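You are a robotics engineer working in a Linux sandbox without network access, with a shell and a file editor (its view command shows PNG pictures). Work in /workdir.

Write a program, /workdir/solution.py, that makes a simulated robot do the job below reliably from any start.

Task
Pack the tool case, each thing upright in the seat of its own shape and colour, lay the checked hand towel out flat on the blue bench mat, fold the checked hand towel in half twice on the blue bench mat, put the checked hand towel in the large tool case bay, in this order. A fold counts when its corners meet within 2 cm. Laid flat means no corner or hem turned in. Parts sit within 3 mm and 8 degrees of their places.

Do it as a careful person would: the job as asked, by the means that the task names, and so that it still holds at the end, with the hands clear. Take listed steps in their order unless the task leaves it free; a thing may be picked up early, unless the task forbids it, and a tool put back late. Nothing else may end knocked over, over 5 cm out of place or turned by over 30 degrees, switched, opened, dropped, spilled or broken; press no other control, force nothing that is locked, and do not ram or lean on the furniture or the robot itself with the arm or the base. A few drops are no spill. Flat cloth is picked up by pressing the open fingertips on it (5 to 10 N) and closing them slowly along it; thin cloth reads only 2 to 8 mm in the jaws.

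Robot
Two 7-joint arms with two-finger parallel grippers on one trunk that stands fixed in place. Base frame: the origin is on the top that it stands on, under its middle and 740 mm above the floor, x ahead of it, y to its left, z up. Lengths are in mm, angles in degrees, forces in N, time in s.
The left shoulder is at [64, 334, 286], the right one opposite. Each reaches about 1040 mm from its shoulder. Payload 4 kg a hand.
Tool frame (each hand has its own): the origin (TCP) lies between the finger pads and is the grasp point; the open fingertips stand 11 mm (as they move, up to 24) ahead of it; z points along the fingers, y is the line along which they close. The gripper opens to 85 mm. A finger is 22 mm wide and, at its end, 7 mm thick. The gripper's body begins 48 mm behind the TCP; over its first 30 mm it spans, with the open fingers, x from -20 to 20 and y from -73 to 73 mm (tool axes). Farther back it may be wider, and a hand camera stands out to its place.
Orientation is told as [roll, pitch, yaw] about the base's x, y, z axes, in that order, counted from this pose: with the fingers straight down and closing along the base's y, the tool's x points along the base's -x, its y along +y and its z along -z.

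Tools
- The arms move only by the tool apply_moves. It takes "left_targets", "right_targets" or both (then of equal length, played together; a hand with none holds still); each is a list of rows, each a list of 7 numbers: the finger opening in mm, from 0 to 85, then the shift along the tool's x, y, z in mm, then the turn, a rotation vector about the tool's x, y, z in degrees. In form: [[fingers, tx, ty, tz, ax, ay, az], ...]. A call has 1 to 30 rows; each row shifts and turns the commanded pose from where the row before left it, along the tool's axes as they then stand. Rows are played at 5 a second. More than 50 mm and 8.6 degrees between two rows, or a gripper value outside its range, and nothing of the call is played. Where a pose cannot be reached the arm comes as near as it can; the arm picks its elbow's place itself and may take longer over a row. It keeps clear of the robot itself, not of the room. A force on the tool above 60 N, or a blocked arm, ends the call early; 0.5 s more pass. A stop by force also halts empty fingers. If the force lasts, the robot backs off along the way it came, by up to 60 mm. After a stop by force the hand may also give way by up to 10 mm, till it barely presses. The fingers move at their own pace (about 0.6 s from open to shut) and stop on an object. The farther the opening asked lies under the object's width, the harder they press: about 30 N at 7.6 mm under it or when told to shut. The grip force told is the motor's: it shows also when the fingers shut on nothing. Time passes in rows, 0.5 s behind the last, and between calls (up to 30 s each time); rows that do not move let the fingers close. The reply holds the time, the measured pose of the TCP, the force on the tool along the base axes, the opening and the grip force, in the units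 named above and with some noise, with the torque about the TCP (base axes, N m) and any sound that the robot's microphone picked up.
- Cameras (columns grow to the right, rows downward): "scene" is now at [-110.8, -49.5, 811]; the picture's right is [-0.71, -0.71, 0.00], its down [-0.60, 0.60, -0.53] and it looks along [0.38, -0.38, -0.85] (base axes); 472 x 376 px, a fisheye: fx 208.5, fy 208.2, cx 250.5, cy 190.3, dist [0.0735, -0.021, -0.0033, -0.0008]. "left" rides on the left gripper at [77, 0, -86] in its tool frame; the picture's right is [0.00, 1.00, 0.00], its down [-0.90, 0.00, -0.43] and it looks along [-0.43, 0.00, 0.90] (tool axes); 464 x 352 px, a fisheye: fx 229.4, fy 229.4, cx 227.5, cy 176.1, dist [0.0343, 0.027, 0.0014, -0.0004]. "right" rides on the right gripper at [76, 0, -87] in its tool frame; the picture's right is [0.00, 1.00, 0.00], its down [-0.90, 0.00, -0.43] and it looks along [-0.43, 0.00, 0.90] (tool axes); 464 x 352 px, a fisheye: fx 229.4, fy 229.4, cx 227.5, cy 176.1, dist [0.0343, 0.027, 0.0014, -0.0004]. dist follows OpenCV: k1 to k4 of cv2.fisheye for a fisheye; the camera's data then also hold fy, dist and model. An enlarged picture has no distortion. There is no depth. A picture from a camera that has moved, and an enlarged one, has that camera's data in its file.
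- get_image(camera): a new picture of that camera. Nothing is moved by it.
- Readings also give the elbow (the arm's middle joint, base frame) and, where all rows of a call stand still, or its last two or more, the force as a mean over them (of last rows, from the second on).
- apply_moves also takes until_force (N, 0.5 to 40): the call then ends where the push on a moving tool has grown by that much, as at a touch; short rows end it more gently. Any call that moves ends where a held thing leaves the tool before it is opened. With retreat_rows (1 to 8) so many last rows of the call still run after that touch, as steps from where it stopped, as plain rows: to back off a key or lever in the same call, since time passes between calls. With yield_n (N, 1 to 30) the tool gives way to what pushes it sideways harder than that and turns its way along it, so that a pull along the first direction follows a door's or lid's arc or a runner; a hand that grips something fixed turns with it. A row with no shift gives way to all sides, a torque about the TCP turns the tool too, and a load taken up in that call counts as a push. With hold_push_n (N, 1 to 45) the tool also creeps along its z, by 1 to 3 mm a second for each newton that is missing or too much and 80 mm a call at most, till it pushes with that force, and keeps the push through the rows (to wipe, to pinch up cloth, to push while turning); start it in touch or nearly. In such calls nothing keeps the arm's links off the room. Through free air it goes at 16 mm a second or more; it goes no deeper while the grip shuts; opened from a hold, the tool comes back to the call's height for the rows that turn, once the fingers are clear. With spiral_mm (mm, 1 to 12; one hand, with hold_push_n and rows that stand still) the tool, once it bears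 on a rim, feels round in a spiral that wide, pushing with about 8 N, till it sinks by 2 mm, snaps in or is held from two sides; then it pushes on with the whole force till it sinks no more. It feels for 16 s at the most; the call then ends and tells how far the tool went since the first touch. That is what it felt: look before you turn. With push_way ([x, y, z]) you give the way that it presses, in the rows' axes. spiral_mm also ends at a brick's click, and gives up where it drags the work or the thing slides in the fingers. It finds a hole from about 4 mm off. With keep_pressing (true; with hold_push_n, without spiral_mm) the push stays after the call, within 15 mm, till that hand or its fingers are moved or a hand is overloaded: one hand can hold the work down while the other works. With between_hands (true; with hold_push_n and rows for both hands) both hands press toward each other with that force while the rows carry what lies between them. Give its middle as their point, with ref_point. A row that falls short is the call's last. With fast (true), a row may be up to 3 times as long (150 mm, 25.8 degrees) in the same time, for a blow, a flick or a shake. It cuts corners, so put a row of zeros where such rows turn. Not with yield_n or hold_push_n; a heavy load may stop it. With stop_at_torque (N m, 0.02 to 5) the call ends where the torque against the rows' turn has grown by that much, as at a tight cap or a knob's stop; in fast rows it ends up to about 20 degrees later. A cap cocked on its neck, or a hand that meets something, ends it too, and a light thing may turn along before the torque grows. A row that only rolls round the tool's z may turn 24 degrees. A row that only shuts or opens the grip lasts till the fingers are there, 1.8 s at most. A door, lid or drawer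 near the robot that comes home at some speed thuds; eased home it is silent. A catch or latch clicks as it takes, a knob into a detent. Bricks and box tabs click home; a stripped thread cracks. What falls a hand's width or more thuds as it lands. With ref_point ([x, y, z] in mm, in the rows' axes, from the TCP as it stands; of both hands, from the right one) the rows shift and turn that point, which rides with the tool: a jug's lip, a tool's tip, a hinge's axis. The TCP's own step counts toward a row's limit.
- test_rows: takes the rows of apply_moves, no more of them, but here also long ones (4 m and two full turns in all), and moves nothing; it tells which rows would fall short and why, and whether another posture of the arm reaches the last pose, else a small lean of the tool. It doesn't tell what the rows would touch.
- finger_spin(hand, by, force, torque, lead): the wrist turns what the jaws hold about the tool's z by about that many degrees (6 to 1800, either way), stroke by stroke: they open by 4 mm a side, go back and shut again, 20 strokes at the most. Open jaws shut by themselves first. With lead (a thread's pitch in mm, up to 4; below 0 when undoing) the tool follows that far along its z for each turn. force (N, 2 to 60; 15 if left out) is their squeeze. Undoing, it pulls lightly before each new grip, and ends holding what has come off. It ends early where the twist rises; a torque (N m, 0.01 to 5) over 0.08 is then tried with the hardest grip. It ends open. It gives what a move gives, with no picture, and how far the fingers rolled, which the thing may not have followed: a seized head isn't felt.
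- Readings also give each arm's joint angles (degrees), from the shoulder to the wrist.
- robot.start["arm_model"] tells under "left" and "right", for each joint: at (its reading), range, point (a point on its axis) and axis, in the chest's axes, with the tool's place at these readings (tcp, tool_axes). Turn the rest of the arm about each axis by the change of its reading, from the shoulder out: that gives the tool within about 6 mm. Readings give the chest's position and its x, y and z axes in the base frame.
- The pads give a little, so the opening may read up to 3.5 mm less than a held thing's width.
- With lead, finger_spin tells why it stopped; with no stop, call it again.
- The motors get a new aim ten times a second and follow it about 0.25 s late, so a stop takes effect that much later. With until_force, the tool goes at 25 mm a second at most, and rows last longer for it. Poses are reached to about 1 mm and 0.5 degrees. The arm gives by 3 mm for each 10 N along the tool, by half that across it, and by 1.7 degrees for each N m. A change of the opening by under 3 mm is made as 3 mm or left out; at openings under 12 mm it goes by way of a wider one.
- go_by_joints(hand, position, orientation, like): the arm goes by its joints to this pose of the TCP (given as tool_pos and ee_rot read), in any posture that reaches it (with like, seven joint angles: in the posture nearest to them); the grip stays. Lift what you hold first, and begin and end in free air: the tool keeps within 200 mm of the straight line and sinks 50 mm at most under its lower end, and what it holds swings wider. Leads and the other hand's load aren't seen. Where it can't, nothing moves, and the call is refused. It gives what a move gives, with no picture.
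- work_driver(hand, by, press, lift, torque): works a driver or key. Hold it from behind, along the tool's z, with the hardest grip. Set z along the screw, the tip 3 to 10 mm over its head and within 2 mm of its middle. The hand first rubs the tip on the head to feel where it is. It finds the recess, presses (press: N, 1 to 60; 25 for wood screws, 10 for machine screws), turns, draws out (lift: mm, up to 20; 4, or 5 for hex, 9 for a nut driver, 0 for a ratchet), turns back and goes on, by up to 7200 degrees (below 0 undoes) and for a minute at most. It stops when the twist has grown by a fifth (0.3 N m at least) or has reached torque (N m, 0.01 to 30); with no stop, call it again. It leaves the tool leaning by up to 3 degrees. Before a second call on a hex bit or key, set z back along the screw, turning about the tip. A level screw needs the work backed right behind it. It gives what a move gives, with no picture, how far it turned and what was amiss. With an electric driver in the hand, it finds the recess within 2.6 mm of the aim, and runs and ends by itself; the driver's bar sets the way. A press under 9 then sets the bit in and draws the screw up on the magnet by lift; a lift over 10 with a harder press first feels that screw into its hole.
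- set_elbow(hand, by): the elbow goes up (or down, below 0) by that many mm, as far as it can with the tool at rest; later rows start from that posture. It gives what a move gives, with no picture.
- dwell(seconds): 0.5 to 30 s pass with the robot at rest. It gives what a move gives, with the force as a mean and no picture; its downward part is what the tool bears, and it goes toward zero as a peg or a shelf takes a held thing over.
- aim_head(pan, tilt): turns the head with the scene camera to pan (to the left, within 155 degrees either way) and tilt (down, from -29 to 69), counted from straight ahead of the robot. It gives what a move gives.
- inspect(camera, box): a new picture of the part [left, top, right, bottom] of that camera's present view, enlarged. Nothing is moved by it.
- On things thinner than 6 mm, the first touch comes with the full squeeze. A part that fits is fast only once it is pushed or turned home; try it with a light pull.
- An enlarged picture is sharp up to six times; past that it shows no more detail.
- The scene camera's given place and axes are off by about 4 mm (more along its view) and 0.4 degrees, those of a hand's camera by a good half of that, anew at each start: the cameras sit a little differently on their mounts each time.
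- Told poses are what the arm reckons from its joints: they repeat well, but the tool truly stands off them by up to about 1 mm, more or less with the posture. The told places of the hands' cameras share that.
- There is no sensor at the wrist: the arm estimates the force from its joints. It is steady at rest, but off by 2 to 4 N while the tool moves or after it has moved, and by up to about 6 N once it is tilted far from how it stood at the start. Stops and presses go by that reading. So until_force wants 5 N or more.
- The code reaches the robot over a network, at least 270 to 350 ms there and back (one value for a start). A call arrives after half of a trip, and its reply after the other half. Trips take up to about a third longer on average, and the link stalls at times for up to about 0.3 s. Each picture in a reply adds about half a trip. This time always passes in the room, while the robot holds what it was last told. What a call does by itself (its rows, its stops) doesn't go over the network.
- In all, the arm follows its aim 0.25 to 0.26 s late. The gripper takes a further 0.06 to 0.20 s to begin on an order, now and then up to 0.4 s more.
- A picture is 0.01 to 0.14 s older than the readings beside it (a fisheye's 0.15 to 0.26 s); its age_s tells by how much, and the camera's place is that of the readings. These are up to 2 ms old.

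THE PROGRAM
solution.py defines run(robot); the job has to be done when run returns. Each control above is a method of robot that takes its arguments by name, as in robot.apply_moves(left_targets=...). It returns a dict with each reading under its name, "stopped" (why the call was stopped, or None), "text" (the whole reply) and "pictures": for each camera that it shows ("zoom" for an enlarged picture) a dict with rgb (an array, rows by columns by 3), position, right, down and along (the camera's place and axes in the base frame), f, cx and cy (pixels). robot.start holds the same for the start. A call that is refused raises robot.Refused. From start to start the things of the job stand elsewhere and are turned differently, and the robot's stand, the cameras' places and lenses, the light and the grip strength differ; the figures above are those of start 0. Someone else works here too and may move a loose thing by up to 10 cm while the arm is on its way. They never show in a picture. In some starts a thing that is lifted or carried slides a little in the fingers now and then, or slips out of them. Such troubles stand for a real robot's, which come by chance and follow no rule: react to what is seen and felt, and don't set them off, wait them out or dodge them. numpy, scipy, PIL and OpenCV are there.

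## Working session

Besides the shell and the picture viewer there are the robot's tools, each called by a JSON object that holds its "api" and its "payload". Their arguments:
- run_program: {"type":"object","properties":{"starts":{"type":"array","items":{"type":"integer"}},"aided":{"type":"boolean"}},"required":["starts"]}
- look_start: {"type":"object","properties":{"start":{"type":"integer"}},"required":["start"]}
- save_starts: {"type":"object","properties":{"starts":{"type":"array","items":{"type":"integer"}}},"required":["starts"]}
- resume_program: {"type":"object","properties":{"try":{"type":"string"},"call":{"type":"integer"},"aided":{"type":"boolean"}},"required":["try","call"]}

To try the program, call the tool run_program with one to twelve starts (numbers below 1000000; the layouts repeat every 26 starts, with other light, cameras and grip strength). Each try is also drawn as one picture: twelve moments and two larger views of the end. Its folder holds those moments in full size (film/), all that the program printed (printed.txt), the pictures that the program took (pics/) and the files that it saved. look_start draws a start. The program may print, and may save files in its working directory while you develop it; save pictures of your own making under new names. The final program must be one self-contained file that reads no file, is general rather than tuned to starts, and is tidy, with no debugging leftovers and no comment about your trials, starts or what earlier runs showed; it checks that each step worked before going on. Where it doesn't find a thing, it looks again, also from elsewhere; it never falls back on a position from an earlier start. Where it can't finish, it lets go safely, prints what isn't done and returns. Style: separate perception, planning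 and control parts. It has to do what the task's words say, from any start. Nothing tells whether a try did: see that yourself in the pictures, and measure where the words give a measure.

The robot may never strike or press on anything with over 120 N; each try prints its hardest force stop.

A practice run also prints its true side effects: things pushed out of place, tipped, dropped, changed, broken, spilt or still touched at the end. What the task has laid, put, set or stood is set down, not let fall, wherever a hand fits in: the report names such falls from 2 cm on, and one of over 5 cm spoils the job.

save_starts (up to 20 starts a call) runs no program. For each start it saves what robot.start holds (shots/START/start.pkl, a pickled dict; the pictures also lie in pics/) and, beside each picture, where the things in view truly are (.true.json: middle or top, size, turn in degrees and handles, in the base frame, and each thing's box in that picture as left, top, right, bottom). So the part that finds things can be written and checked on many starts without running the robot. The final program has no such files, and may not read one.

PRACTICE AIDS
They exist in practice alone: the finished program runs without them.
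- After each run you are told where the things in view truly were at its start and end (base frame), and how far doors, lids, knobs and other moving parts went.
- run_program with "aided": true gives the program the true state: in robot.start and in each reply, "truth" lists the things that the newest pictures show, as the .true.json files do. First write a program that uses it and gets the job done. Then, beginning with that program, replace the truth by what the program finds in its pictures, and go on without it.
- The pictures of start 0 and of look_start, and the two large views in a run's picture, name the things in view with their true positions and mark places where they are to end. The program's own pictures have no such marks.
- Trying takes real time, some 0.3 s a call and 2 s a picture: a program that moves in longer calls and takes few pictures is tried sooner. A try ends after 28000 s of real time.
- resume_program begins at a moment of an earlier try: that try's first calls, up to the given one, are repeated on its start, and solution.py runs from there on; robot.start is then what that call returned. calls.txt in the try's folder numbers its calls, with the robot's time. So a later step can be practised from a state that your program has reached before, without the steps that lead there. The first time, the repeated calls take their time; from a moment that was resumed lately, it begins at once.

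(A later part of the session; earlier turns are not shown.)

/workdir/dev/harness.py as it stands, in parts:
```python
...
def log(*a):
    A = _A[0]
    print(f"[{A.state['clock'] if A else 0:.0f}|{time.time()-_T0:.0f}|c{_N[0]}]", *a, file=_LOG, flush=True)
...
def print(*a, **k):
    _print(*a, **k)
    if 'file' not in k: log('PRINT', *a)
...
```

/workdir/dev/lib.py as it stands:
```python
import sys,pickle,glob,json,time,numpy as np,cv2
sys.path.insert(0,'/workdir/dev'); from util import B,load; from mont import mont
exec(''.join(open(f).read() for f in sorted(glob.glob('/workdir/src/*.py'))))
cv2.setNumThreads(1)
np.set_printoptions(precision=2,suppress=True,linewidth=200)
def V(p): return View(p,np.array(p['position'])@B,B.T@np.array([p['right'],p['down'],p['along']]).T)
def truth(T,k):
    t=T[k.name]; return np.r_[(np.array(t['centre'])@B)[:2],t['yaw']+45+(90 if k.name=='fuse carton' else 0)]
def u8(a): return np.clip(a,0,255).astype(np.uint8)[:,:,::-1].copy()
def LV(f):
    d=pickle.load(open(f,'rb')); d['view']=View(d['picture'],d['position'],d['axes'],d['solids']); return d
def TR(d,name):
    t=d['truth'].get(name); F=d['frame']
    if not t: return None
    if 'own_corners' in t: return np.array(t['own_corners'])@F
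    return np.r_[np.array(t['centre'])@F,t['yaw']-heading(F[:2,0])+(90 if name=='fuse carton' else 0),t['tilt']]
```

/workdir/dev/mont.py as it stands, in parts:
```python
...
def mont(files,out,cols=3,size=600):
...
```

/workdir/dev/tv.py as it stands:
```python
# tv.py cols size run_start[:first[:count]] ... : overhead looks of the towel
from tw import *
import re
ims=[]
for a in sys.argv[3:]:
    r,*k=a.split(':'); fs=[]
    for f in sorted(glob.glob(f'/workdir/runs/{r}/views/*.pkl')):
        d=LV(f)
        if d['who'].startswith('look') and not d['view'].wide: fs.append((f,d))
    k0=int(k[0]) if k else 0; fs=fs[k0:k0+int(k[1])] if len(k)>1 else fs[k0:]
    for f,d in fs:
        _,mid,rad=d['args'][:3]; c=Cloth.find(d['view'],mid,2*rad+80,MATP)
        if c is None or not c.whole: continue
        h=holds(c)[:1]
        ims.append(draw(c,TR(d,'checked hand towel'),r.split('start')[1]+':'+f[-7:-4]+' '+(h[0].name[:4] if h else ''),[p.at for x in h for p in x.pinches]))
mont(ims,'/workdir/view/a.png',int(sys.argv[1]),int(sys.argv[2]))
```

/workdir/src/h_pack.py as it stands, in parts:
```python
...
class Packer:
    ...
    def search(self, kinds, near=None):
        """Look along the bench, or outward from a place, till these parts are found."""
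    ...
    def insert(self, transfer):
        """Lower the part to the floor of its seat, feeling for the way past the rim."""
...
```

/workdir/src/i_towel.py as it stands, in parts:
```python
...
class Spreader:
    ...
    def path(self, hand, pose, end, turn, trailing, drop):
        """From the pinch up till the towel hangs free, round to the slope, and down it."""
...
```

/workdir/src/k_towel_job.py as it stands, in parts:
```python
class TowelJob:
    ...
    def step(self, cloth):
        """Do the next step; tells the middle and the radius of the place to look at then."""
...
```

{"api": "run_program", "payload": {"starts": [0,1,3,4,5,6,7,8,9,10,11,12], "aided": true}}

```text
start 0: the program ran to its end; ended at 519 s after 256 calls; force stops 0; side effects: none; picture: runs/074_start0/film.png
truly, at the start (base frame, mm): solder reel middle [179.0, -442.0, 15.0], turned -141.0 degrees; signal finder middle [254.0, -512.0, 17.0], turned 32.0 degrees; flux tin middle [318.0, -644.0, 11.0], turned -67.0 degrees; aerial splitter middle [394.0, -606.0, 14.0], turned -60.0 degrees; fuse carton middle [450.0, -668.0, 12.0], turned -24.0 degrees; tape roll middle [467.0, -747.0, 10.0], turned -41.0 degrees; meter battery middle [501.0, -810.0, 9.0], turned -27.0 degrees; power adaptor middle [587.0, -825.0, 23.0], turned 40.0 degrees; checked hand towel middle [729.0, -229.0, 20.0], its own corners [[720.0, -305.0, 1.0], [607.0, -207.0, 2.0], [681.0, -145.0, 23.0], [842.0, -226.0, 1.0]], 26% lying open; blue bench mat top [332.0, -269.0, 3.0], turned -45.0 degrees; large tool case bay top [552.0, -530.0, 5.0], turned -45.0 degrees
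truly, at the end (base frame, mm): solder reel middle [179.0, -442.0, 15.0], turned -141.0 degrees; signal finder middle [254.0, -512.0, 17.0], turned 32.0 degrees; aerial splitter middle [394.0, -606.0, 14.0], turned -60.0 degrees; fuse carton middle [450.0, -668.0, 12.0], turned -24.0 degrees; tape roll middle [467.0, -747.0, 10.0], turned -41.0 degrees; meter battery middle [501.0, -810.0, 9.0], turned -27.0 degrees; power adaptor middle [587.0, -825.0, 23.0], turned 40.0 degrees; checked hand towel middle [418.0, -143.0, 11.0], its own corners [[611.0, -209.0, 1.0], [448.0, -224.0, 4.0], [190.0, -65.0, 10.0], [400.0, -92.0, 1.0]], 40% lying open; blue bench mat top [332.0, -269.0, 3.0], turned -45.0 degrees; large tool case bay top [552.0, -530.0, 5.0], turned -45.0 degrees
towel, to be folded twice: a corner is not where it should be
'enough'
0 14

start 1: the program ran to its end; ended at 502 s after 253 calls; force stops 0; side effects: none; picture: runs/074_start1/film.png
truly, at the start (base frame, mm): solder reel middle [183.0, -431.0, 15.0], turned -160.0 degrees; signal finder middle [272.0, -546.0, 17.0], turned 46.0 degrees; flux tin middle [234.0, -493.0, 11.0], turned 138.0 degrees; aerial splitter middle [393.0, -630.0, 14.0], turned 12.0 degrees; fuse carton middle [331.0, -584.0, 12.0], turned 70.0 degrees; tape roll middle [453.0, -687.0, 10.0], turned -71.0 degrees; meter battery middle [506.0, -786.0, 9.0], turned 42.0 degrees; power adaptor middle [582.0, -822.0, 23.0], turned 143.0 degrees; checked hand towel middle [736.0, -272.0, 18.0], its own corners [[732.0, -341.0, 1.0], [607.0, -272.0, 2.0], [673.0, -214.0, 22.0], [891.0, -256.0, 25.0]], 31% lying open; blue bench mat top [332.0, -269.0, 3.0], turned -45.0 degrees; large tool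 case bay top [552.0, -530.0, 5.0], turned -45.0 degrees; tool case middle [605.0, -583.0, 18.0], turned -45.0 degrees
truly, at the end (base frame, mm): solder reel middle [183.0, -431.0, 15.0], turned -160.0 degrees; signal finder middle [272.0, -546.0, 17.0], turned 46.0 degrees; flux tin middle [234.0, -493.0, 11.0], turned 138.0 degrees; aerial splitter middle [393.0, -630.0, 14.0], turned 12.0 degrees; fuse carton middle [331.0, -584.0, 12.0], turned 70.0 degrees; tape roll middle [453.0, -687.0, 10.0], turned -71.0 degrees; meter battery middle [506.0, -786.0, 9.0], turned 42.0 degrees; power adaptor middle [582.0, -822.0, 23.0], turned 143.0 degrees; checked hand towel middle [337.0, -267.0, 5.0], its own corners [[372.0, -488.0, 17.0], [480.0, -291.0, 5.0], [304.0, -29.0, 4.0], [113.0, -218.0, 16.0]], 92% lying open; blue bench mat top [332.0, -269.0, 3.0], turned -45.0 degrees; large tool case bay top [552.0, -530.0, 5.0], turned -45.0 degrees
towel, to be laid flat: the fingers hold no cloth
'enough'
0 14

start 3: the program ran to its end; ended at 468 s after 254 calls; force stops 0; side effects: none; picture: runs/074_start3/film.png
truly, at the start (base frame, mm): solder reel middle [172.0, -413.0, 15.0], turned -13.0 degrees; signal finder middle [259.0, -521.0, 17.0], turned 127.0 degrees; flux tin middle [306.0, -597.0, 11.0], turned 53.0 degrees; aerial splitter middle [379.0, -615.0, 14.0], turned -105.0 degrees; fuse carton middle [410.0, -684.0, 12.0], turned -62.0 degrees; tape roll middle [449.0, -745.0, 10.0], turned -56.0 degrees; meter battery middle [540.0, -761.0, 9.0], turned 41.0 degrees; power adaptor middle [590.0, -827.0, 23.0], turned 50.0 degrees; checked hand towel middle [703.0, -238.0, 23.0], its own corners [[706.0, -314.0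, 1.0], [574.0, -245.0, 2.0], [639.0, -192.0, 8.0], [803.0, -220.0, 1.0]], 23% lying open; blue bench mat top [332.0, -269.0, 3.0], turned -45.0 degrees; large tool case bay top [552.0, -530.0, 5.0], turned -45.0 degrees; tool case middle [605.0, -583.0, 18.0], turned -45.0 degrees
truly, at the end (base frame, mm): solder reel middle [172.0, -413.0, 15.0], turned -13.0 degrees; signal finder middle [259.0, -521.0, 17.0], turned 127.0 degrees; flux tin middle [306.0, -597.0, 11.0], turned 53.0 degrees; aerial splitter middle [379.0, -615.0, 14.0], turned -105.0 degrees; fuse carton middle [410.0, -684.0, 12.0], turned -62.0 degrees; tape roll middle [449.0, -745.0, 10.0], turned -56.0 degrees; meter battery middle [540.0, -761.0, 9.0], turned 41.0 degrees; power adaptor middle [590.0, -827.0, 23.0], turned 50.0 degrees; checked hand towel middle [409.0, -179.0, 13.0], its own corners [[202.0, -68.0, 4.0], [391.0, -141.0, 8.0], [582.0, -266.0, 4.0], [519.0, -150.0, 8.0]], 43% lying open; blue bench mat top [332.0, -269.0, 3.0], turned -45.0 degrees; large tool case bay top [552.0, -530.0, 5.0], turned -45.0 degrees
towel, to be laid flat: the fingers hold no cloth
towel, to be laid flat: the fingers hold no cloth
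towel, to be laid flat: the fingers hold no cloth
'enough'
0 14

start 4: the program ran to its end; ended at 368 s after 175 calls; force stops 0; side effects: none; picture: runs/074_start4/film.png
truly, at the start (base frame, mm): solder reel middle [238.0, -555.0, 15.0], turned 25.0 degrees; signal finder middle [226.0, -458.0, 17.0], turned 139.0 degrees; flux tin middle [379.0, -594.0, 11.0], turned 162.0 degrees; aerial splitter middle [161.0, -483.0, 14.0], turned 138.0 degrees; fuse carton middle [413.0, -667.0, 12.0], turned 30.0 degrees; tape roll middle [446.0, -738.0, 10.0], turned -50.0 degrees; meter battery middle [519.0, -757.0, 9.0], turned 53.0 degrees; power adaptor middle [572.0, -847.0, 23.0], turned 123.0 degrees; checked hand towel middle [736.0, -211.0, 25.0], its own corners [[736.0, -271.0, 1.0], [607.0, -192.0, 2.0], [699.0, -164.0, 23.0], [861.0, -225.0, 52.0]], 21% lying open; blue bench mat top [332.0, -269.0, 3.0], turned -45.0 degrees; large tool case bay top [552.0, -530.0, 5.0], turned -45.0 degrees
truly, at the end (base frame, mm): solder reel middle [238.0, -555.0, 15.0], turned 25.0 degrees; signal finder middle [226.0, -458.0, 17.0], turned 139.0 degrees; flux tin middle [379.0, -594.0, 11.0], turned 162.0 degrees; aerial splitter middle [161.0, -483.0, 14.0], turned 138.0 degrees; fuse carton middle [413.0, -667.0, 12.0], turned 30.0 degrees; tape roll middle [446.0, -738.0, 10.0], turned -50.0 degrees; meter battery middle [519.0, -757.0, 9.0], turned 53.0 degrees; power adaptor middle [572.0, -847.0, 23.0], turned 123.0 degrees; checked hand towel middle [549.0, -539.0, 12.0], its own corners [[655.0, -529.0, 10.0], [655.0, -506.0, 7.0], [649.0, -532.0, 40.0], [647.0, -526.0, 42.0]], 25% lying open; blue bench mat top [332.0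, -269.0, 3.0], turned -45.0 degrees; large tool case bay top [553.0, -529.0, 5.0], turned -45.0 degrees; tool case middle [606.0, -582.0, 18.0], turned -45.0 degrees
4 7

start 5: the program ran to its end; ended at 583 s after 296 calls; force stops 0; side effects: none; picture: runs/074_start5/film.png
truly, at the start (base frame, mm): solder reel middle [184.0, -495.0, 15.0], turned 69.0 degrees; signal finder middle [256.0, -540.0, 17.0], turned 43.0 degrees; flux tin middle [287.0, -605.0, 11.0], turned -20.0 degrees; aerial splitter middle [351.0, -658.0, 14.0], turned 45.0 degrees; fuse carton middle [383.0, -687.0, 12.0], turned 138.0 degrees; tape roll middle [455.0, -695.0, 10.0], turned -132.0 degrees; meter battery middle [491.0, -750.0, 9.0], turned 70.0 degrees; power adaptor middle [558.0, -808.0, 23.0], turned 44.0 degrees; checked hand towel middle [696.0, -190.0, 22.0], its own corners [[689.0, -255.0, 1.0], [564.0, -183.0, 2.0], [660.0, -127.0, 1.0], [811.0, -204.0, 1.0]], 27% lying open; blue bench mat top [332.0, -269.0, 3.0], turned -45.0 degrees; large tool case bay top [552.0, -530.0, 5.0], turned -45.0 degrees
truly, at the end (base frame, mm): solder reel middle [184.0, -495.0, 15.0], turned 69.0 degrees; signal finder middle [256.0, -540.0, 17.0], turned 43.0 degrees; flux tin middle [287.0, -605.0, 11.0], turned -20.0 degrees; aerial splitter middle [351.0, -658.0, 14.0], turned 45.0 degrees; fuse carton middle [383.0, -687.0, 12.0], turned 138.0 degrees; tape roll middle [455.0, -695.0, 10.0], turned -132.0 degrees; meter battery middle [491.0, -750.0, 9.0], turned 70.0 degrees; power adaptor middle [558.0, -808.0, 23.0], turned 44.0 degrees; checked hand towel middle [371.0, -231.0, 6.0], its own corners [[541.0, -337.0, 6.0], [557.0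, -322.0, 13.0], [277.0, -44.0, 4.0], [258.0, -67.0, 6.0]], 51% lying open; blue bench mat top [332.0, -269.0, 3.0], turned -45.0 degrees; large tool case bay top [552.0, -530.0, 5.0], turned -45.0 degrees
towel, to be laid flat: the fingers hold no cloth
'enough'
2 14

start 6: the program ran to its end; ended at 405 s after 217 calls; force stops 0; side effects: none; picture: runs/074_start6/film.png
truly, at the start (base frame, mm): solder reel middle [230.0, -521.0, 15.0], turned -146.0 degrees; signal finder middle [157.0, -435.0, 17.0], turned 116.0 degrees; flux tin middle [323.0, -541.0, 11.0], turned -148.0 degrees; aerial splitter middle [346.0, -647.0, 14.0], turned -172.0 degrees; fuse carton middle [433.0, -668.0, 12.0], turned -70.0 degrees; tape roll middle [268.0, -584.0, 10.0], turned 142.0 degrees; meter battery middle [470.0, -744.0, 9.0], turned 11.0 degrees; power adaptor middle [559.0, -823.0, 23.0], turned -30.0 degrees; checked hand towel middle [657.0, -214.0, 22.0], its own corners [[667.0, -289.0, 1.0], [530.0, -219.0, 2.0], [620.0, -153.0, 10.0], [711.0, -300.0, 17.0]], 25% lying open; blue bench mat top [332.0, -269.0, 3.0], turned -45.0 degrees; large tool case bay top [552.0, -530.0, 5.0], turned -45.0 degrees; tool case middle [605.0, -583.0, 18.0], turned -45.0 degrees
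truly, at the end (base frame, mm): solder reel middle [230.0, -521.0, 15.0], turned -146.0 degrees; signal finder middle [157.0, -435.0, 17.0], turned 116.0 degrees; flux tin middle [323.0, -541.0, 11.0], turned -148.0 degrees; aerial splitter middle [346.0, -647.0, 14.0], turned -172.0 degrees; fuse carton middle [433.0, -668.0, 12.0], turned -70.0 degrees; tape roll middle [268.0, -584.0, 10.0], turned 142.0 degrees; meter battery middle [470.0, -744.0, 9.0], turned 11.0 degrees; power adaptor middle [559.0, -823.0, 23.0], turned -30.0 degrees; checked hand towel middle [559.0, -531.0, 15.0], its own corners [[644.0, -526.0, 24.0], [633.0, -514.0, 19.0], [651.0, -514.0, 6.0], [657.0, -501.0, 6.0]], 22% lying open; blue bench mat top [332.0, -269.0, 3.0], turned -45.0 degrees; large tool case bay top [552.0, -530.0, 5.0], turned -45.0 degrees; tool case middle [605.0, -583.0, 18.0], turned -45.0 degrees
towel, to be laid flat: the fingers hold no cloth
towel, to be laid flat: the fingers hold no cloth
4 9

start 7: the program ran to its end; ended at 583 s after 280 calls; force stops 0; side effects: none; picture: runs/074_start7/film.png
truly, at the start (base frame, mm): solder reel middle [269.0, -480.0, 15.0], turned -136.0 degrees; signal finder middle [169.0, -443.0, 17.0], turned 62.0 degrees; flux tin middle [335.0, -571.0, 11.0], turned 112.0 degrees; aerial splitter middle [393.0, -614.0, 14.0], turned 162.0 degrees; fuse carton middle [249.0, -544.0, 12.0], turned 48.0 degrees; tape roll middle [420.0, -700.0, 10.0], turned -11.0 degrees; meter battery middle [503.0, -800.0, 9.0], turned 165.0 degrees; power adaptor middle [588.0, -827.0, 23.0], turned 51.0 degrees; checked hand towel middle [713.0, -225.0, 22.0], its own corners [[693.0, -289.0, 1.0],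 [576.0, -203.0, 2.0], [685.0, -142.0, 8.0], [827.0, -214.0, 1.0]], 27% lying open; blue bench mat top [332.0, -269.0, 3.0], turned -45.0 degrees; large tool case bay top [552.0, -530.0, 5.0], turned -45.0 degrees; tool case middle [605.0, -583.0, 18.0], turned -45.0 degrees
truly, at the end (base frame, mm): solder reel middle [269.0, -480.0, 15.0], turned -136.0 degrees; signal finder middle [169.0, -443.0, 17.0], turned 62.0 degrees; flux tin middle [335.0, -571.0, 11.0], turned 112.0 degrees; aerial splitter middle [393.0, -614.0, 14.0], turned 162.0 degrees; tape roll middle [420.0, -700.0, 10.0], turned -11.0 degrees; meter battery middle [503.0, -800.0, 9.0], turned 165.0 degrees; power adaptor middle [588.0, -827.0, 23.0], turned 51.0 degrees; checked hand towel middle [308.0, -304.0, 10.0], its own corners [[446.0, -398.0, 4.0], [433.0, -414.0, 15.0], [290.0, -93.0, 4.0], [131.0, -216.0, 5.0]], 55% lying open; blue bench mat top [332.0, -269.0, 3.0], turned -45.0 degrees; large tool case bay top [552.0, -530.0, 5.0], turned -45.0 degrees
'enough'
0 14

start 8: the program ran to its end; ended at 205 s after 111 calls; force stops 0; side effects: none; picture: runs/074_start8/film.png
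truly, at the start (base frame, mm): solder reel middle [190.0, -445.0, 15.0], turned 143.0 degrees; signal finder middle [274.0, -539.0, 17.0], turned 69.0 degrees; flux tin middle [335.0, -586.0, 11.0], turned -45.0 degrees; aerial splitter middle [362.0, -642.0, 14.0], turned 67.0 degrees; fuse carton middle [428.0, -658.0, 12.0], turned -45.0 degrees; tape roll middle [467.0, -718.0, 10.0], turned -152.0 degrees; meter battery middle [534.0, -756.0, 9.0], turned 83.0 degrees; power adaptor middle [570.0, -815.0, 23.0], turned 37.0 degrees; checked hand towel middle [683.0, -213.0, 17.0], its own corners [[677.0, -291.0, 1.0], [551.0, -204.0, 2.0], [622.0, -146.0, 10.0], [797.0, -165.0, -3.0]], 30% lying open; blue bench mat top [332.0, -269.0, 3.0], turned -45.0 degrees; large tool case bay top [552.0, -530.0, 5.0], turned -45.0 degrees; tool case middle [605.0, -583.0, 18.0], turned -45.0 degrees
truly, at the end (base frame, mm): solder reel middle [190.0, -445.0, 15.0], turned 143.0 degrees; signal finder middle [274.0, -539.0, 17.0], turned 69.0 degrees; flux tin middle [335.0, -586.0, 11.0], turned -45.0 degrees; aerial splitter middle [362.0, -642.0, 14.0], turned 67.0 degrees; fuse carton middle [428.0, -658.0, 12.0], turned -45.0 degrees; tape roll middle [467.0, -718.0, 10.0], turned -152.0 degrees; meter battery middle [534.0, -756.0, 9.0], turned 83.0 degrees; power adaptor middle [570.0, -815.0, 23.0], turned 37.0 degrees; checked hand towel middle [410.0, -104.0, 12.0], its own corners [[357.0, -153.0, 4.0], [192.0, -56.0, 3.0], [460.0, -151.0, 1.0], [634.0, -61.0, 18.0]], 51% lying open; blue bench mat top [332.0, -269.0, 3.0], turned -45.0 degrees; large tool case bay top [552.0, -530.0, 5.0], turned -45.0 degrees
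the towel can't be seen whole
0 4

start 9: the program ran to its end; ended at 557 s after 283 calls; force stops 0; side effects: none; picture: runs/074_start9/film.png
truly, at the start (base frame, mm): solder reel middle [288.0, -554.0, 15.0], turned 153.0 degrees; signal finder middle [223.0, -499.0, 17.0], turned 45.0 degrees; flux tin middle [353.0, -568.0, 11.0], turned -50.0 degrees; aerial splitter middle [374.0, -643.0, 14.0], turned 58.0 degrees; fuse carton middle [423.0, -674.0, 12.0], turned -42.0 degrees; tape roll middle [443.0, -748.0, 10.0], turned -129.0 degrees; meter battery middle [543.0, -766.0, 9.0], turned -58.0 degrees; power adaptor middle [571.0, -840.0, 23.0], turned 57.0 degrees; checked hand towel middle [658.0, -225.0, 24.0], its own corners [[665.0, -280.0, 1.0], [540.0, -219.0, 2.0], [615.0, -164.0, 42.0], [785.0, -229.0, 1.0]], 21% lying open; blue bench mat top [332.0, -269.0, 3.0], turned -45.0 degrees; large tool case bay top [552.0, -530.0, 5.0], turned -45.0 degrees; tool case middle [605.0, -583.0, 18.0], turned -45.0 degrees
truly, at the end (base frame, mm): solder reel middle [288.0, -554.0, 15.0], turned 153.0 degrees; signal finder middle [223.0, -499.0, 17.0], turned 45.0 degrees; flux tin middle [353.0, -568.0, 11.0], turned -50.0 degrees; aerial splitter middle [374.0, -643.0, 14.0], turned 58.0 degrees; fuse carton middle [423.0, -674.0, 12.0], turned -42.0 degrees; tape roll middle [443.0, -748.0, 10.0], turned -129.0 degrees; meter battery middle [543.0, -766.0, 9.0], turned -58.0 degrees; power adaptor middle [571.0, -840.0, 23.0], turned 57.0 degrees; checked hand towel middle [455.0, -150.0, 6.0], its own corners [[635.0, -211.0, 1.0], [506.0, -331.0, 4.0], [222.0, -103.0, 4.0], [426.0, 60.0, 1.0]], 83% lying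 open; blue bench mat top [332.0, -269.0, 3.0], turned -45.0 degrees; large tool case bay top [552.0, -530.0, 5.0], turned -45.0 degrees
towel, to be laid flat: the fingers hold no cloth
towel, to be laid flat: the fingers hold no cloth
'enough'
0 14

start 10: the program ran to its end; ended at 130 s after 79 calls; force stops 0; side effects: none; picture: runs/074_start10/film.png
truly, at the start (base frame, mm): solder reel middle [204.0, -430.0, 15.0], turned 37.0 degrees; signal finder middle [255.0, -528.0, 17.0], turned 34.0 degrees; flux tin middle [347.0, -566.0, 11.0], turned -24.0 degrees; aerial splitter middle [331.0, -660.0, 14.0], turned -132.0 degrees; fuse carton middle [392.0, -722.0, 12.0], turned 119.0 degrees; tape roll middle [486.0, -718.0, 10.0], turned 55.0 degrees; meter battery middle [437.0, -632.0, 9.0], turned 139.0 degrees; power adaptor middle [558.0, -804.0, 23.0], turned 163.0 degrees; checked hand towel middle [674.0, -198.0, 19.0], its own corners [[642.0, -291.0, 3.0], [530.0, -177.0, 2.0], [631.0, -108.0, 1.0], [776.0, -199.0, 3.0]], 30% lying open; blue bench mat top [332.0, -269.0, 3.0], turned -45.0 degrees; large tool case bay top [552.0, -530.0, 5.0], turned -45.0 degrees
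truly, at the end (base frame, mm): solder reel middle [204.0, -430.0, 15.0], turned 37.0 degrees; signal finder middle [255.0, -528.0, 17.0], turned 34.0 degrees; flux tin middle [347.0, -566.0, 11.0], turned -24.0 degrees; aerial splitter middle [331.0, -660.0, 14.0], turned -132.0 degrees; fuse carton middle [392.0, -722.0, 12.0], turned 119.0 degrees; tape roll middle [486.0, -718.0, 10.0], turned 55.0 degrees; meter battery middle [437.0, -632.0, 9.0], turned 139.0 degrees; power adaptor middle [558.0, -804.0, 23.0], turned 163.0 degrees; checked hand towel middle [421.0, -112.0, 9.0], its own corners [[311.0, -177.0, 4.0], [204.0, -44.0, 4.0], [496.0, -190.0, 1.0], [656.0, -105.0, 1.0]], 62% lying open; blue bench mat top [332.0, -269.0, 3.0], turned -45.0 degrees; large tool case bay top [552.0, -530.0, 5.0], turned -45.0 degrees
the towel can't be seen whole
0 2

start 11: the program ran to its end; ended at 595 s after 291 calls; force stops 0; side effects: none; picture: runs/074_start11/film.png
truly, at the start (base frame, mm): solder reel middle [158.0, -398.0, 15.0], turned -87.0 degrees; signal finder middle [244.0, -496.0, 17.0], turned -146.0 degrees; flux tin middle [294.0, -593.0, 11.0], turned 87.0 degrees; aerial splitter middle [350.0, -663.0, 14.0], turned 175.0 degrees; fuse carton middle [446.0, -667.0, 12.0], turned -23.0 degrees; tape roll middle [405.0, -725.0, 10.0], turned 139.0 degrees; meter battery middle [503.0, -777.0, 9.0], turned 119.0 degrees; power adaptor middle [574.0, -813.0, 23.0], turned 135.0 degrees; checked hand towel middle [736.0, -216.0, 22.0], its own corners [[737.0, -274.0, 1.0], [608.0, -202.0, 2.0], [688.0, -162.0, 14.0], [854.0, -257.0, 23.0]], 22% lying open; blue bench mat top [332.0, -269.0, 3.0], turned -45.0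 degrees; large tool case bay top [552.0, -530.0, 5.0], turned -45.0 degrees
truly, at the end (base frame, mm): solder reel middle [158.0, -398.0, 15.0], turned -87.0 degrees; signal finder middle [244.0, -496.0, 17.0], turned -146.0 degrees; flux tin middle [294.0, -593.0, 11.0], turned 87.0 degrees; aerial splitter middle [350.0, -663.0, 14.0], turned 175.0 degrees; fuse carton middle [446.0, -667.0, 12.0], turned -23.0 degrees; tape roll middle [405.0, -725.0, 10.0], turned 139.0 degrees; meter battery middle [503.0, -777.0, 9.0], turned 119.0 degrees; power adaptor middle [574.0, -813.0, 23.0], turned 135.0 degrees; checked hand towel middle [326.0, -283.0, 7.0], its own corners [[107.0, -228.0, 6.0], [299.0, -54.0, 9.0], [517.0, -350.0, 4.0], [378.0, -485.0, 9.0]], 90% lying open; blue bench mat top [332.0, -269.0, 3.0], turned -45.0 degrees; large tool case bay top [552.0, -530.0, 5.0], turned -45.0 degrees
'enough'
0 14

start 12: the program ran to its end; ended at 594 s after 291 calls; force stops 0; side effects: none; picture: runs/074_start12/film.png
truly, at the start (base frame, mm): solder reel middle [222.0, -487.0, 15.0], turned 125.0 degrees; signal finder middle [272.0, -537.0, 17.0], turned 30.0 degrees; flux tin middle [387.0, -606.0, 11.0], turned 24.0 degrees; aerial splitter middle [333.0, -652.0, 14.0], turned -1.0 degrees; fuse carton middle [408.0, -696.0, 12.0], turned -47.0 degrees; tape roll middle [448.0, -737.0, 10.0], turned -135.0 degrees; meter battery middle [540.0, -764.0, 9.0], turned 178.0 degrees; power adaptor middle [578.0, -858.0, 23.0], turned 77.0 degrees; checked hand towel middle [722.0, -271.0, 19.0], its own corners [[699.0, -346.0, 1.0], [587.0, -257.0, 2.0], [680.0, -196.0, 10.0], [828.0, -266.0, 1.0]], 28% lying open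; blue bench mat top [332.0, -269.0, 3.0], turned -45.0 degrees; large tool case bay top [552.0, -530.0, 5.0], turned -45.0 degrees; tool case middle [605.0, -583.0, 18.0], turned -45.0 degrees
truly, at the end (base frame, mm): solder reel middle [222.0, -487.0, 15.0], turned 125.0 degrees; signal finder middle [272.0, -537.0, 17.0], turned 30.0 degrees; flux tin middle [387.0, -606.0, 11.0], turned 24.0 degrees; aerial splitter middle [333.0, -652.0, 14.0], turned -1.0 degrees; fuse carton middle [408.0, -696.0, 12.0], turned -47.0 degrees; tape roll middle [448.0, -737.0, 10.0], turned -135.0 degrees; meter battery middle [540.0, -764.0, 9.0], turned 178.0 degrees; power adaptor middle [578.0, -858.0, 23.0], turned 77.0 degrees; checked hand towel middle [500.0, -116.0, 10.0], its own corners [[399.0, 78.0, 4.0], [364.0, -137.0, 25.0], [613.0, -243.0, 3.0], [576.0, -254.0, 1.0]], 43% lying open; blue bench mat top [332.0, -269.0, 3.0], turned -45.0 degrees; large tool case bay top [552.0, -530.0, 5.0], turned -45.0 degrees
'enough'
0 14
```

```bash
cd /workdir; cat > dev/seq.py <<'E'
import sys,glob,re
for d in sorted(glob.glob(f'/workdir/runs/{sys.argv[1]}_*'),key=lambda d:int(d.split('start')[1])):
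    o=[]
    for l in open(d+'/log.txt'):
        if m:=re.search(r'look spread (\S+) flat (\w+)',l): o.append(m[1][1:]+('F' if m[2]=='True' else ''))
        elif m:=re.search(r'  plan (\w)',l): o.append({'c':'c','d':'D','l':'L','h':'H'}.get(m[1],m[1]))
        elif m:=re.search(r'CORNERS step(\d) (\w)\w+ sides (\[.*?\]).*gap3 (\d+) gap2 (\d+)',l): o.append(f"<{m[1]}{'+' if m[2]=='T' else '-'}"+(f" {m[4]}/{m[5]}>" if m[1]>'1' else '>'))
        elif 'PRINT towel' in l: o.append('!'+l.split(': ')[-1].strip()[:14].replace(' ','_'))
    print(d.split('start')[1]+':',' '.join(o))
E
python3 dev/seq.py 074; cd dev; python3 tv.py 10 160 074_start1 074_start3 074_start9 074_start11 074_start12
```

```text
0: .26 c .43 c .49 c .47 c .47 c .49 c .52 c .47 D .55 L .97F <1+> .51 <2+ 17/17> !a_corner_is_no .35 <2- 17/15> c .41 c .40
1: .29 c .43 c .45 c .42 c .41 c .42 c .42 c .40 D .55 L !the_fingers_ho .54 c .32 c .47 L .71 L .92
3: .22 c .57 c .56 D !the_fingers_ho .55 D .58 L .79 D .57 L .81 c .39 c .34 c .44 c .41 D !the_fingers_ho .41 c !the_fingers_ho .41
4: .24 c .39 c .45 D .56 L .97F <1+> .51 <2+ 22/22> .26 <3+ 42/42> .23 <4+ 42/27>
5: .28 c .51 D .57 L .86 L .97F L .97F <1+> .50 <2+ 28/27> .25 <3- 64/64> <2- 64/64> c .58 D .61 L .93 L .93 L !the_fingers_ho .94F <1+> .51 <2+ 30/30>
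6: .24 c !the_fingers_ho .24 c !the_fingers_ho .24 c .38 L .95 L .97 L .98F <1+> .52 <2+ 25/24> .25 <3+ 33/30> .21 <4+ 33/28>
7: .26 c .62 D .54 L .84 L .95F L .98F <1+> .50 <2+ 16/16> .28 <3- 58/58> <2- 58/58> c .29 c .30 c .34 c .33 c .36 L .55
8: .28 c .40 c .44 c .53 c
9: .22 c !the_fingers_ho .21 c !the_fingers_ho .24 c .37 L .79 L .96F L .95 L .88 L .97 c .50 D .54 L .92 L .89 L .82
10: .29 c .45 c
11: .23 c .52 D .55 L .87 L .95 L .98F <1+> .50 <2+ 23/21> .26 <3- 60/59> <2- 60/59> c .25 c .26 c .30 c .45 D .53 L .89
12: .25 c .43 D .54 L .92 L .94 L .97F <1+> .49 <2+ 29/29> .22 <3- 60/59> <2- 60/59> c .28 c .31 c .44 L .51 L .51 L .39
```

View /workdir/view/a.png

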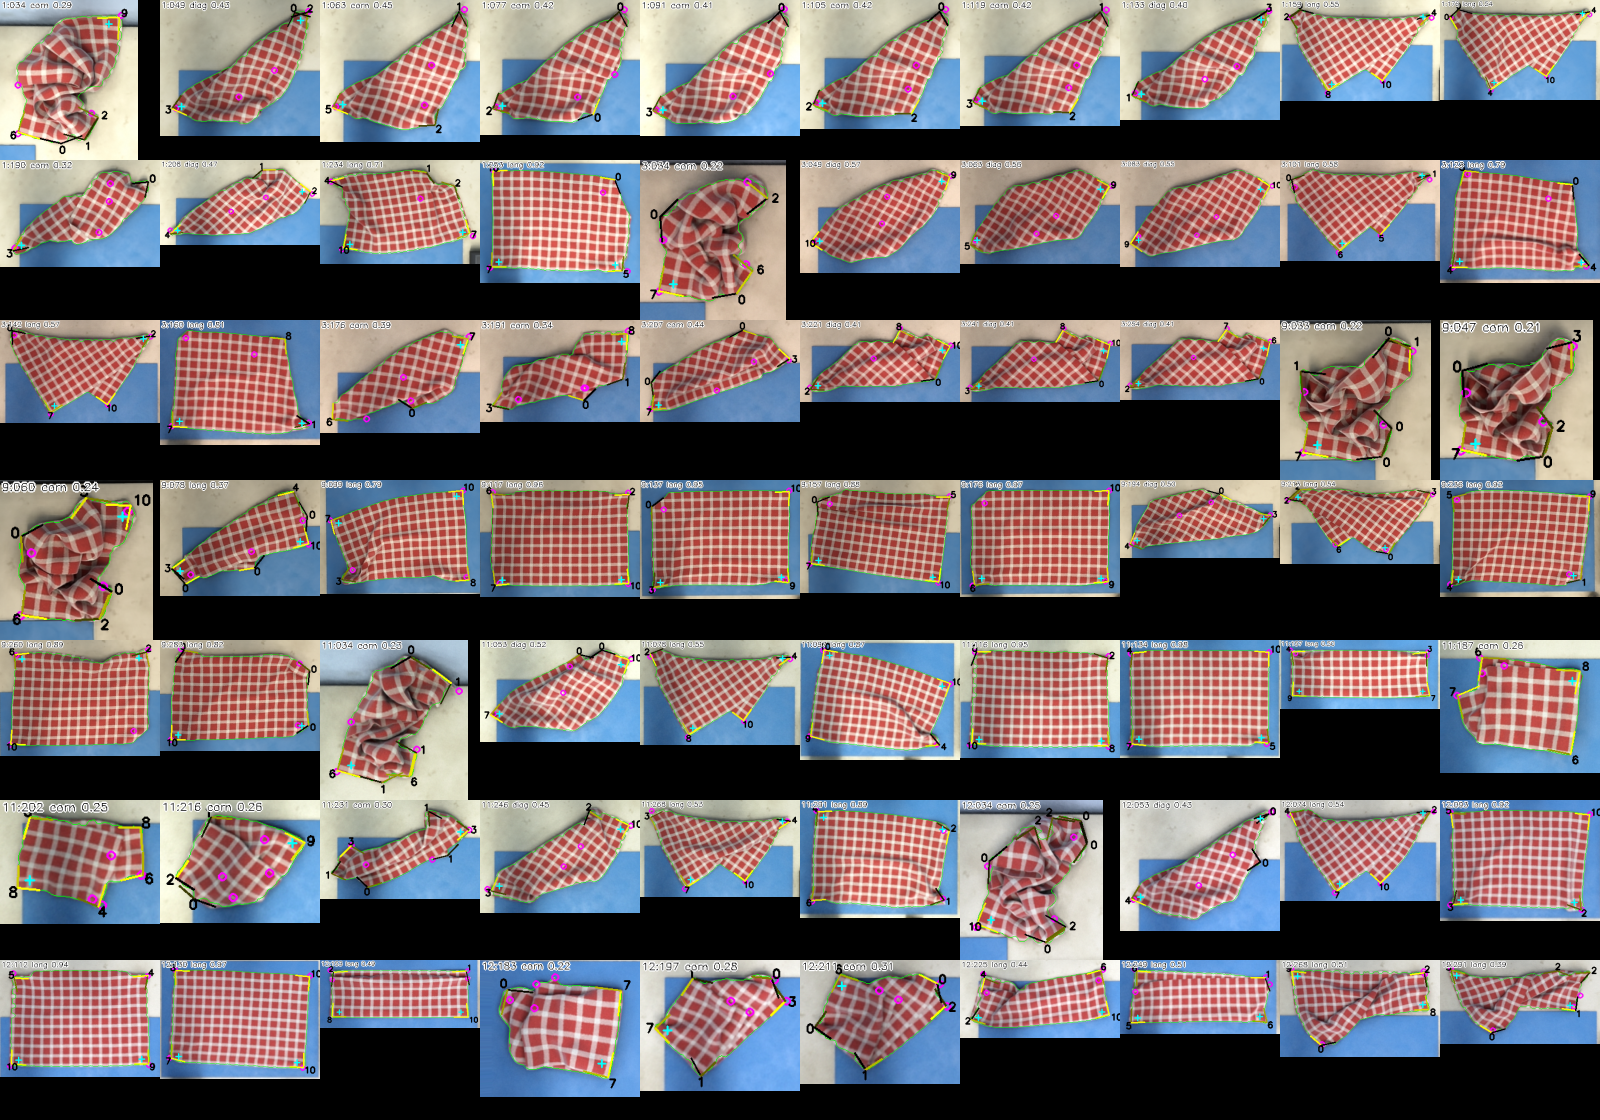

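```bash
cd /workdir; for s in 4 5 6 7 11 12 0; do echo "== $s"; awk '/step1 True/{f=1} f' runs/074_start$s/log.txt | grep -E 'CORNERS|PINCHED|sighted [^r]' | grep -v 'view' | head -13 | sed -E 's/ +/ /g; s/\[ /[/g; s/^\[([0-9]+)\|[0-9]+\|c([0-9]+)\]/c\2/; s/PINCHED \[.*\] \[/P [/; s/sighted \[[^]]*\] true-seen/s/; s/open.*//; s/, /,/g' | awk '/CORN/{print b; b=""; print; next}{b=b" | "$0}END{print b}' | cut -c1-260 | grep .; done
python3 - <<'E'
import sys,glob,re; sys.path.insert(0,'/workdir/dev')
from tw import *
ims=[]
for s in (4,5,6,7,11,12):
    L=open(f'/workdir/runs/074_start{s}/log.txt').read()
    c0=int(re.search(r'\|c(\d+)\] CORNERS step2 True',L)[1])
    fs=[f for f in sorted(glob.glob(f'/workdir/runs/074_start{s}/views/*.pkl')) if int(f[-8:-4])>=c0][:6]
    for f in fs: ims.append(np.ascontiguousarray(LV(f)['picture']['rgb'][...,::-1]))
mont(ims,'/workdir/view/a.png',6,260)
E
```

```text
== 4
c109 CORNERS step1 True sides [374,273,391,268] [[628,170,6],[600,-92,19],[239,-93,11],[236,176,4]] gap3 0 gap2 0 
 | c113 s [1.8 -0.3] | c115 s [-0.2 -1.2] | c118 P [(2.4,26.8),(2.0,26.3)] | c122 s [2.5 -0.9] | c124 s [-11.1 -3.2]
c133 CORNERS step2 True sides [399,141,403,133] [[617,178,10],[603,191,4],[220,166,8],[231,148,8]] gap3 22 gap2 22 
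 | c137 s [-1. -2.7] [10.3 -21. ] | c139 s  | c145 P [(3.7,27.5),(3.1,26.8)] | c149 s [1.5 -2.4] [-10.5 -21.6] | c151 s 
c159 CORNERS step3 True sides [192,144,213,136] [[331,200,4],[312,192,13],[353,191,7],[350,195,10]] gap3 42 gap2 42 
== 5
c132 CORNERS step1 True sides [383,271,391,269] [[231,-80,4],[226,177,4],[623,179,4],[620,-73,4]] gap3 0 gap2 0 
 | c136 s [-0.6 2.9] | c138 s [2.4 0.6] | c141 P [(2.3,22.0),(2.3,21.6)] | c145 s [-1.1 2.5] | c147 s [1.8 -4.8]
c155 CORNERS step2 True sides [396,135,391,137] [[226,167,12],[229,140,6],[622,152,5],[619,175,14]] gap3 28 gap2 27 
 | c159 s [-4.5 6.7] [-1.6 -20.2] | c161 s  | c171 P [(5.2,1.8),(4.3,22.1)] | c175 s [3.8 7.7] | c177 s 
c185 CORNERS step3 False sides [191,153,206,133] [[379,178,9],[369,184,39],[353,217,15],[293,196,4]] gap3 64 gap2 64 
== 6
c140 CORNERS step1 True sides [388,275,394,268] [[233,-88,4],[232,170,4],[623,169,14],[617,-81,4]] gap3 0 gap2 0 
 | c144 s [4.3 -0.7] | c146 s [1.2 -2.3] | c149 P [(2.3,37.6),(1.6,38.3)] | c153 s [2. -3.5] | c155 s [2.3 -9.8]
c164 CORNERS step2 True sides [399,140,394,137] [[229,175,10],[234,151,6],[617,180,15],[623,188,15]] gap3 25 gap2 24 
 | c168 s [1.1 2.4] [5.3 -21.7] | c170 s  | c180 P [(3.7,13.5),(3.7,4.1)] | c184 s [17.8 2.6] [-0.6 -5.8] | c186 s 
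c195 CORNERS step3 True sides [185,136,198,141] [[344,196,18],[333,174,7],[333,202,4],[314,196,4]] gap3 33 gap2 30 
== 7
c137 CORNERS step1 True sides [387,269,388,269] [[231,-92,4],[229,175,4],[627,173,4],[618,-92,6]] gap3 0 gap2 0 
 | c141 s [1.1 -0.6] | c143 s [1.4 -1.9] | c146 P [(2.4,27.9),(2.4,27.7)] | c150 s [2.3 -3.8] | c152 s [-1.4 -0.4]
c160 CORNERS step2 True sides [394,136,396,137] [[231,183,8],[232,169,6],[624,157,7],[624,173,10]] gap3 16 gap2 16 
 | c164 s [1.5 3.9] [2.9 -10.3] | c166 s  | c176 P [(4.1,8.4),(6.8,10.7)] | c180 s [5.5 4.9] | c182 s 
c190 CORNERS step3 False sides [219,143,203,148] [[348,192,15],[329,183,6],[316,217,8],[272,179,4]] gap3 58 gap2 58 
== 11
c134 CORNERS step1 True sides [386,267,390,272] [[230,-92,4],[237,166,17],[626,173,4],[618,-90,5]] gap3 0 gap2 0 
 | c138 s [3.1 -5.2] | c140 s [1.3 -1. ] | c143 P [(2.5,41.1),(2.5,40.9)] | c147 s [-0.3 -2.5] | c149 s [-1.8 -4.3]
c157 CORNERS step2 True sides [392,136,392,135] [[227,175,10],[245,165,19],[621,159,7],[621,171,10]] gap3 23 gap2 21 
 | c161 s [-4.6 2.1] [13.8 -7.8] | c163 s  | c173 P [(5.1,10.1),(6.5,16.7)] | c177 s [0.1 1.7] | c179 s 
c187 CORNERS step3 False sides [200,148,172,147] [[361,202,6],[325,188,15],[318,216,5],[278,151,4]] gap3 60 gap2 59 
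== 12
c130 CORNERS step1 True sides [386,270,388,267] [[220,-70,4],[235,187,4],[629,170,4],[608,-98,4]] gap3 0 gap2 0 
 | c134 s [3.1 0.5] | c136 s [0.8 0. ] | c139 P [(2.4,32.7),(2.4,32.7)] | c143 s [2.2 2.1] | c145 s [-0.4 -5.5]
c153 CORNERS step2 True sides [392,134,390,136] [[230,170,10],[234,142,6],[626,146,5],[621,169,13]] gap3 29 gap2 29 
 | c157 s [-5.6 2.9] [-1.5 -25.4] | c159 s  | c169 P [(4.1,12.2),(6.5,17.4)] | c173 s [8.6 -4.7] | c175 s 
c183 CORNERS step3 False sides [160,144,190,122] [[295,176,4],[295,137,14],[325,188,4],[252,150,4]] gap3 60 gap2 59 
== 0
c177 CORNERS step1 True sides [377,272,391,270] [[239,-80,15],[257,188,7],[639,151,4],[618,-110,4]] gap3 0 gap2 0 
 | c181 s [-4.6 -3.2] | c183 s [-4. 0.1] | c186 P [(2.8,29.6),(2.5,29.6)] | c190 s [-5.2 -1.7] | c192 s [1.2 -5.8]
c200 CORNERS step2 True sides [402,139,389,135] [[227,167,4],[232,151,6],[614,154,8],[616,163,11]] gap3 17 gap2 17 
 | c204 s [-1.3 -3.8] [3.5 -20. ] | c206 s  | c216 P [(5.2,5.8),(6.8,9.9)]
c226 CORNERS step2 False sides [286,141,296,124] [[519,190,18],[534,186,26],[371,202,11],[281,147,4]] gap3 17 gap2 15 
 | c233 P [(4.8,29.8)] | c248 P [(2.0,29.9)]
```

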